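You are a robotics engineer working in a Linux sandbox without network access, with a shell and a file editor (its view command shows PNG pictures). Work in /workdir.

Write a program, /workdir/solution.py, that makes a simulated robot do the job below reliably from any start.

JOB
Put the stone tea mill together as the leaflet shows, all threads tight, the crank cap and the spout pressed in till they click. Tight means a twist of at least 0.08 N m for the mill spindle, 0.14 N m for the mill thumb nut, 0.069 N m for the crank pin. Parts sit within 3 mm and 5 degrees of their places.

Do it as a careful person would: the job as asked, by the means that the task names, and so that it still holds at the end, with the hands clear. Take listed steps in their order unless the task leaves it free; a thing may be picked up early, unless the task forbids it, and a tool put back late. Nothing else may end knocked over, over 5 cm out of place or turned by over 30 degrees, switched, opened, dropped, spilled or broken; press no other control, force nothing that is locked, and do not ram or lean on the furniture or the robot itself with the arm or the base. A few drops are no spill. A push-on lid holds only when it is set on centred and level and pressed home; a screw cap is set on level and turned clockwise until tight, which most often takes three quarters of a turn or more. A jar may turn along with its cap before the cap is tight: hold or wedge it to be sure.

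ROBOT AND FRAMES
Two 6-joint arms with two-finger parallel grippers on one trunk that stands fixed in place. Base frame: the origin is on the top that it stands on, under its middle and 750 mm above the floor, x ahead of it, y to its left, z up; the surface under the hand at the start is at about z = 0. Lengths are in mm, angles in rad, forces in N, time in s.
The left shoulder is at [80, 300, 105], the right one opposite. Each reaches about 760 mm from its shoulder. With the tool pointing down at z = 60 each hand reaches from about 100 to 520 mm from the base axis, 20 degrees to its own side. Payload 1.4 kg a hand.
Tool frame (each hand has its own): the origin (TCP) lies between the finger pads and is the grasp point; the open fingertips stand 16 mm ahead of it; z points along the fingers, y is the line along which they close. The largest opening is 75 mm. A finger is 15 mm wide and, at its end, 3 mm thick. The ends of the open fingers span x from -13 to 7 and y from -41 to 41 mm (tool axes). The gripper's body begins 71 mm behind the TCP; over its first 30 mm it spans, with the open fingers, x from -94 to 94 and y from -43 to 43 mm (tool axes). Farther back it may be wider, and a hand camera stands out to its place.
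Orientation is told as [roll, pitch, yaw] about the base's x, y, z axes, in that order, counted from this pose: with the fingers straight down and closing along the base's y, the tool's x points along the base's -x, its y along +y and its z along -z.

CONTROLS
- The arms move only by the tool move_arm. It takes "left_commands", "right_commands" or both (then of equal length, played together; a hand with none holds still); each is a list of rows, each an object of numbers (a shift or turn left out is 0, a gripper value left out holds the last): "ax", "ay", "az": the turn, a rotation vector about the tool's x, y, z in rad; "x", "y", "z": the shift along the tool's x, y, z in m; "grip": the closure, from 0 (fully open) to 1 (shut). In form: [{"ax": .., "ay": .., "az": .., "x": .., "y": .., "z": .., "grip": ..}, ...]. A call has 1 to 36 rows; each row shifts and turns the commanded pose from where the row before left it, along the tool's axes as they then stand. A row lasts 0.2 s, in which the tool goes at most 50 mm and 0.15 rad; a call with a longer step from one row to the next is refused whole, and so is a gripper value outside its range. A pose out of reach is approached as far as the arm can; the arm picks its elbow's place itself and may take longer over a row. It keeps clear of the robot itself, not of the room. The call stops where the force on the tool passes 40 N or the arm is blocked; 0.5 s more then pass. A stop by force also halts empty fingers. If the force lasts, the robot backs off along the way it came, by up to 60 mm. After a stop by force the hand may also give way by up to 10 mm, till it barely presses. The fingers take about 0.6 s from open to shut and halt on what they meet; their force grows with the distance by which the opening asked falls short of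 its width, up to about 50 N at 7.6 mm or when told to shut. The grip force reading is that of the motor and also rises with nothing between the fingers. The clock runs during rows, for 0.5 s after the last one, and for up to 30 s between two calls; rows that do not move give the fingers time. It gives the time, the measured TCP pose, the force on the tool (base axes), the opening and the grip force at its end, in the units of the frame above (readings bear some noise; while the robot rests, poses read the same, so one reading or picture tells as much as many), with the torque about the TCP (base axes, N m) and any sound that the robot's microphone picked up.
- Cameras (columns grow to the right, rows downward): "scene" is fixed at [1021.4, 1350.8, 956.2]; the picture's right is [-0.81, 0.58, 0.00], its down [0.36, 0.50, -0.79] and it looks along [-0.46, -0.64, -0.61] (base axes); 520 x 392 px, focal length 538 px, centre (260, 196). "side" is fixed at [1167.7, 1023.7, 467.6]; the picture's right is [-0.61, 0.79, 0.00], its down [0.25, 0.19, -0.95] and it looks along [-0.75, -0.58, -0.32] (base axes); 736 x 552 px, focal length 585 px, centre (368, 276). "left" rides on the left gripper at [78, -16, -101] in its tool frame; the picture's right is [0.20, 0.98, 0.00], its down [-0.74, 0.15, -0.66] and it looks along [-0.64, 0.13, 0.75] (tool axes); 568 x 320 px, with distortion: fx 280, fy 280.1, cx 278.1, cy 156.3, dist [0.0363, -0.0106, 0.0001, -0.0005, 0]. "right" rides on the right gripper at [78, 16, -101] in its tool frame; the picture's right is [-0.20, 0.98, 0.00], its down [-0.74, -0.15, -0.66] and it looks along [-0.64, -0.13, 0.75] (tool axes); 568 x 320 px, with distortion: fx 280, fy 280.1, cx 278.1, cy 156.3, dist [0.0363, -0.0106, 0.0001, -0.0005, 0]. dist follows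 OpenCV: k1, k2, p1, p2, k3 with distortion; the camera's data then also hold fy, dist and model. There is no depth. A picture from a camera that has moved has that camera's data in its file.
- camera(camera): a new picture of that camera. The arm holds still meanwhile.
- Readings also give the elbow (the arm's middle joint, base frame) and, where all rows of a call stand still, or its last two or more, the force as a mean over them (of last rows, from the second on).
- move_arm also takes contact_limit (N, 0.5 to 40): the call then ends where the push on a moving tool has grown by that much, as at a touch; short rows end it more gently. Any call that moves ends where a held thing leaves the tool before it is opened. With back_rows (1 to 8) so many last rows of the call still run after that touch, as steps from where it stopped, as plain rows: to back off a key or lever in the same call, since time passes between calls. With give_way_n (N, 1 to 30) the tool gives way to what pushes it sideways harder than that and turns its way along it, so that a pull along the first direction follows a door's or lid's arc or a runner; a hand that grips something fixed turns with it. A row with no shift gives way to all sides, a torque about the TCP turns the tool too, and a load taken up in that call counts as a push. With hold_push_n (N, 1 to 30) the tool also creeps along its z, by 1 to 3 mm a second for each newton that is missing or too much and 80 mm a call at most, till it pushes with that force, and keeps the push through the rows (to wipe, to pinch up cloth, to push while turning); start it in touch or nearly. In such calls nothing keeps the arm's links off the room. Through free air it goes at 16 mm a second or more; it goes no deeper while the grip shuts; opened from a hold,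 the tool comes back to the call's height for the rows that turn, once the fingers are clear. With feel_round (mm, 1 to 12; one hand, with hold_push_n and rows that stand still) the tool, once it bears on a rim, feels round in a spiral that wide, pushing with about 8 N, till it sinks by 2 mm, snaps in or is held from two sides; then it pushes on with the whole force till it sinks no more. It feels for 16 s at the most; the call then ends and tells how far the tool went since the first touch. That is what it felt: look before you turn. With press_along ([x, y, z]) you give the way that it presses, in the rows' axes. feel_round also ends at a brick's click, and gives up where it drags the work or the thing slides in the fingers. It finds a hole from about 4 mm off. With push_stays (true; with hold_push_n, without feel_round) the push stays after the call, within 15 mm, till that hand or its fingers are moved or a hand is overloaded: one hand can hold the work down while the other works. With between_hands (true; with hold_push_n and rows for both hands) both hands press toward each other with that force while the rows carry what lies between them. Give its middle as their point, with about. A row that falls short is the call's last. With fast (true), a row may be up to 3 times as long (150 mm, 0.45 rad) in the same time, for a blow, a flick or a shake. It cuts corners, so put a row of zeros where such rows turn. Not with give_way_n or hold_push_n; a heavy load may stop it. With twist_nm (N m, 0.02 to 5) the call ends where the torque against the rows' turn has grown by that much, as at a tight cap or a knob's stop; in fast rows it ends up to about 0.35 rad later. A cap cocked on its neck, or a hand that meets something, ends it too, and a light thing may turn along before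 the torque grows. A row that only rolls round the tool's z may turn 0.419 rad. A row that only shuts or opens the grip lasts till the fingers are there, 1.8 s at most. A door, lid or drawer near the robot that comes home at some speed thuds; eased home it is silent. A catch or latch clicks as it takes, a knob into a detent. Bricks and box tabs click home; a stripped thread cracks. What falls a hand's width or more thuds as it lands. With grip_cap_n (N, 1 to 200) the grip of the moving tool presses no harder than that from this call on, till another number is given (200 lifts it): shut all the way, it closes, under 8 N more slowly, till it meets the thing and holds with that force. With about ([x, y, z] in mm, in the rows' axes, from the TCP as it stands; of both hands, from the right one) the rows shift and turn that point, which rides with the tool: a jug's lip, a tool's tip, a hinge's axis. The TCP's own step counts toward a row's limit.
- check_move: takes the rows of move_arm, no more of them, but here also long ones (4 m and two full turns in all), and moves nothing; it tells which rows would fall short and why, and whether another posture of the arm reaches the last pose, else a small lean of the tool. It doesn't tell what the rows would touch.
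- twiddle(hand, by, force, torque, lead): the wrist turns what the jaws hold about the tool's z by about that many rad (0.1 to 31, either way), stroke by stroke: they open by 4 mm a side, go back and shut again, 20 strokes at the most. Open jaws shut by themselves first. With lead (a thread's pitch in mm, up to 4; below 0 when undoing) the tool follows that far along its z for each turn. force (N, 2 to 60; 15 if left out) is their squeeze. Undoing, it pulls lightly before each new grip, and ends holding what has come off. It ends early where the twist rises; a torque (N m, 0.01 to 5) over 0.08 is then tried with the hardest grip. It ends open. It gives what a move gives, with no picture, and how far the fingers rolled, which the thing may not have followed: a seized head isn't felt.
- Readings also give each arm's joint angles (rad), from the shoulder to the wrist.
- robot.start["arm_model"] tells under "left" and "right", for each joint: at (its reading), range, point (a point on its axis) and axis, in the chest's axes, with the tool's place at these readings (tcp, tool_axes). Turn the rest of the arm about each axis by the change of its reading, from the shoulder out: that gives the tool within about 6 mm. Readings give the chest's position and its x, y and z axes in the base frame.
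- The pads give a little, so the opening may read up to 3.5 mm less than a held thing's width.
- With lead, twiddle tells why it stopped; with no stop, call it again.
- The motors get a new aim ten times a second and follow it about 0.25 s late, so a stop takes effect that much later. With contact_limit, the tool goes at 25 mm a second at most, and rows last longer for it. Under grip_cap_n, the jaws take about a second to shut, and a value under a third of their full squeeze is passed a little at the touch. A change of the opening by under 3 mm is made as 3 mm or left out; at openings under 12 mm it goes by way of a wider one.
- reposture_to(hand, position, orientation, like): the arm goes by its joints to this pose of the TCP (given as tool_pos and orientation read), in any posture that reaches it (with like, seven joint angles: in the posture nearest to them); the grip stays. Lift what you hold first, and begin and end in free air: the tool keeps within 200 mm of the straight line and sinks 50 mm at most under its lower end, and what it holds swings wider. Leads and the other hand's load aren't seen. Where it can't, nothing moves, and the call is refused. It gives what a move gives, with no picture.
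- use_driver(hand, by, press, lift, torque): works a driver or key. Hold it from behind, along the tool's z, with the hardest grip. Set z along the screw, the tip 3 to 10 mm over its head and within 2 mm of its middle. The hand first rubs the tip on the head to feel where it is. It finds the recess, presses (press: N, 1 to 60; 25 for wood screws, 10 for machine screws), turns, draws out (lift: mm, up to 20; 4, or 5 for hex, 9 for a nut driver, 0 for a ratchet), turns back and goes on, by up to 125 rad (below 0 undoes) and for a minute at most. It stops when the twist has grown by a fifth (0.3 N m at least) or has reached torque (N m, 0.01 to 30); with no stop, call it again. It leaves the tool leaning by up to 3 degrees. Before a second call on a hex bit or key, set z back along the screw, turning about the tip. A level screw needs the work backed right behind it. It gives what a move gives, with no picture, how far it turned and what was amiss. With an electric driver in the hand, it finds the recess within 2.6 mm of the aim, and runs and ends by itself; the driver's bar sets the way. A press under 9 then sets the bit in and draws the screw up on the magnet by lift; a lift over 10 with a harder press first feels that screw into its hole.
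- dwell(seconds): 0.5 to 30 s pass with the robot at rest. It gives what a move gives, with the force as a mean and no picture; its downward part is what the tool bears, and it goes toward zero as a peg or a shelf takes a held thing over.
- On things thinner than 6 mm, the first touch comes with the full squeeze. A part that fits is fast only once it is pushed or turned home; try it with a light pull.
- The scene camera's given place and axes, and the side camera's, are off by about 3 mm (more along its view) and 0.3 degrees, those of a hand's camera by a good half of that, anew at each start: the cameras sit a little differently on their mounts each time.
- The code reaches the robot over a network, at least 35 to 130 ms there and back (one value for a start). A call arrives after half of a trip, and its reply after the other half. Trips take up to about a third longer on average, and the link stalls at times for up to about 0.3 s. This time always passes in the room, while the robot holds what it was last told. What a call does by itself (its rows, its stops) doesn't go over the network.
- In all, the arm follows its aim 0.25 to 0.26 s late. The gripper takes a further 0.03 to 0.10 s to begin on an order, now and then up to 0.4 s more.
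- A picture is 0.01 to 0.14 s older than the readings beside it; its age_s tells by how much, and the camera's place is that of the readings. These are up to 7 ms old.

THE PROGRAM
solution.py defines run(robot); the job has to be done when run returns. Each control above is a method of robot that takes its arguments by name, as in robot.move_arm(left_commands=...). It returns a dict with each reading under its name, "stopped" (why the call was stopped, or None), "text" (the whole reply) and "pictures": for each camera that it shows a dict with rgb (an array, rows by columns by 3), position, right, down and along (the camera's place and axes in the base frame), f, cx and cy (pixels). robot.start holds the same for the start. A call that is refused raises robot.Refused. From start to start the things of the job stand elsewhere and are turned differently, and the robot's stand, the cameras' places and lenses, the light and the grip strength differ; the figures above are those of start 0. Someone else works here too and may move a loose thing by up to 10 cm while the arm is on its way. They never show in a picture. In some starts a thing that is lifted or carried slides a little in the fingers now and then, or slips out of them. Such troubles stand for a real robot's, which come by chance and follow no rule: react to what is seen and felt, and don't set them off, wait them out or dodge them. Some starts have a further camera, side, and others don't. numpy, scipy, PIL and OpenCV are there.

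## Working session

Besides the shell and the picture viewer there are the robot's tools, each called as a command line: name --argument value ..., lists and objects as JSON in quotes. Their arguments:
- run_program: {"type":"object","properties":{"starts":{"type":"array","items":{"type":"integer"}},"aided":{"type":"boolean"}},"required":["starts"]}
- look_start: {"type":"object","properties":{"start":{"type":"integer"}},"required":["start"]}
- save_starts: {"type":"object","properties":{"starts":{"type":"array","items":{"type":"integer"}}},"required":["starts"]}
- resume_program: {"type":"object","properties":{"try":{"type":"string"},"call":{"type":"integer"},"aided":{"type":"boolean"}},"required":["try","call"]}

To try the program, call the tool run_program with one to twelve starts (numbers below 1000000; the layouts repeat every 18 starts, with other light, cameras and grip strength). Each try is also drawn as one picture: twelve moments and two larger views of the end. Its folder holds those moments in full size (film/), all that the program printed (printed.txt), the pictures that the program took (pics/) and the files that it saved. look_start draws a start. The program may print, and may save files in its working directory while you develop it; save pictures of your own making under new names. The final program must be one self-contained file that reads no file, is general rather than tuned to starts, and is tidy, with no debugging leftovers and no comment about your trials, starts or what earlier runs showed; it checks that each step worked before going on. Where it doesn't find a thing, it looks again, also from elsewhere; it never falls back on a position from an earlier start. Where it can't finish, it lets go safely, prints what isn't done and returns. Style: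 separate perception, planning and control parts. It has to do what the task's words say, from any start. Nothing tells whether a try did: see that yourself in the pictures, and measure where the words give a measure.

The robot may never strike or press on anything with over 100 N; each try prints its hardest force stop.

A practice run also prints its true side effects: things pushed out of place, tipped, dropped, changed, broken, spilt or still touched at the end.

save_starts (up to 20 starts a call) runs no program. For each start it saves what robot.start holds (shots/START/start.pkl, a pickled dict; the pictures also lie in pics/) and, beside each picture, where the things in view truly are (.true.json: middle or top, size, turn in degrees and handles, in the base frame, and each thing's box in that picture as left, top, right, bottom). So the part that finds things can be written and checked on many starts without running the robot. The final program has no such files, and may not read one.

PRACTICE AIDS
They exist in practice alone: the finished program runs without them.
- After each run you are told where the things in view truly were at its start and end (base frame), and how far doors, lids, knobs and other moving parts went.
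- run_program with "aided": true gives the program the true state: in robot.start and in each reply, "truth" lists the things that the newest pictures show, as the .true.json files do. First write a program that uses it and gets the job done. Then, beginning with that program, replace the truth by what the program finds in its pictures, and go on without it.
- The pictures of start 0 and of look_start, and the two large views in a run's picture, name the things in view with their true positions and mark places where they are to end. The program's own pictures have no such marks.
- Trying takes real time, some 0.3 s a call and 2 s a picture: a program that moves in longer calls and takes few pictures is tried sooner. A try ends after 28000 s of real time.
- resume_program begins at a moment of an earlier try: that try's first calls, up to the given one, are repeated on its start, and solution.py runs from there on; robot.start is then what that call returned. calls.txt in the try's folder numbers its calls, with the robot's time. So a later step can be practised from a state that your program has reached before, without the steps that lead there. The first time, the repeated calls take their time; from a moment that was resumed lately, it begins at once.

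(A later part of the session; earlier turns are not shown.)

View /workdir/tmp/z4.png

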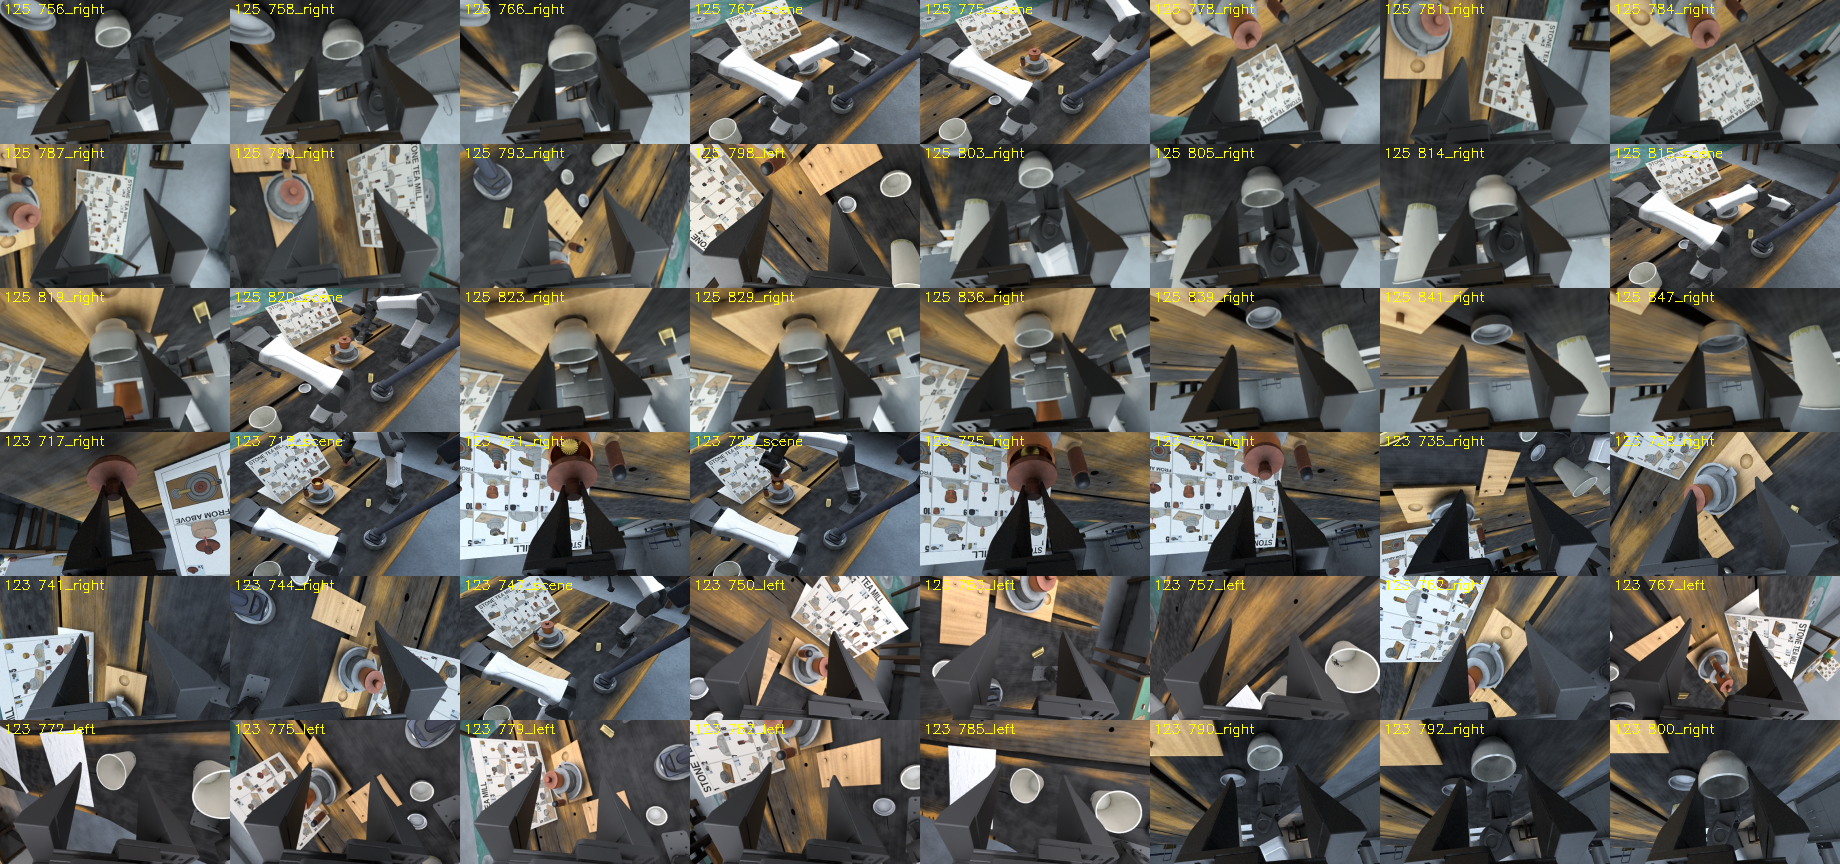

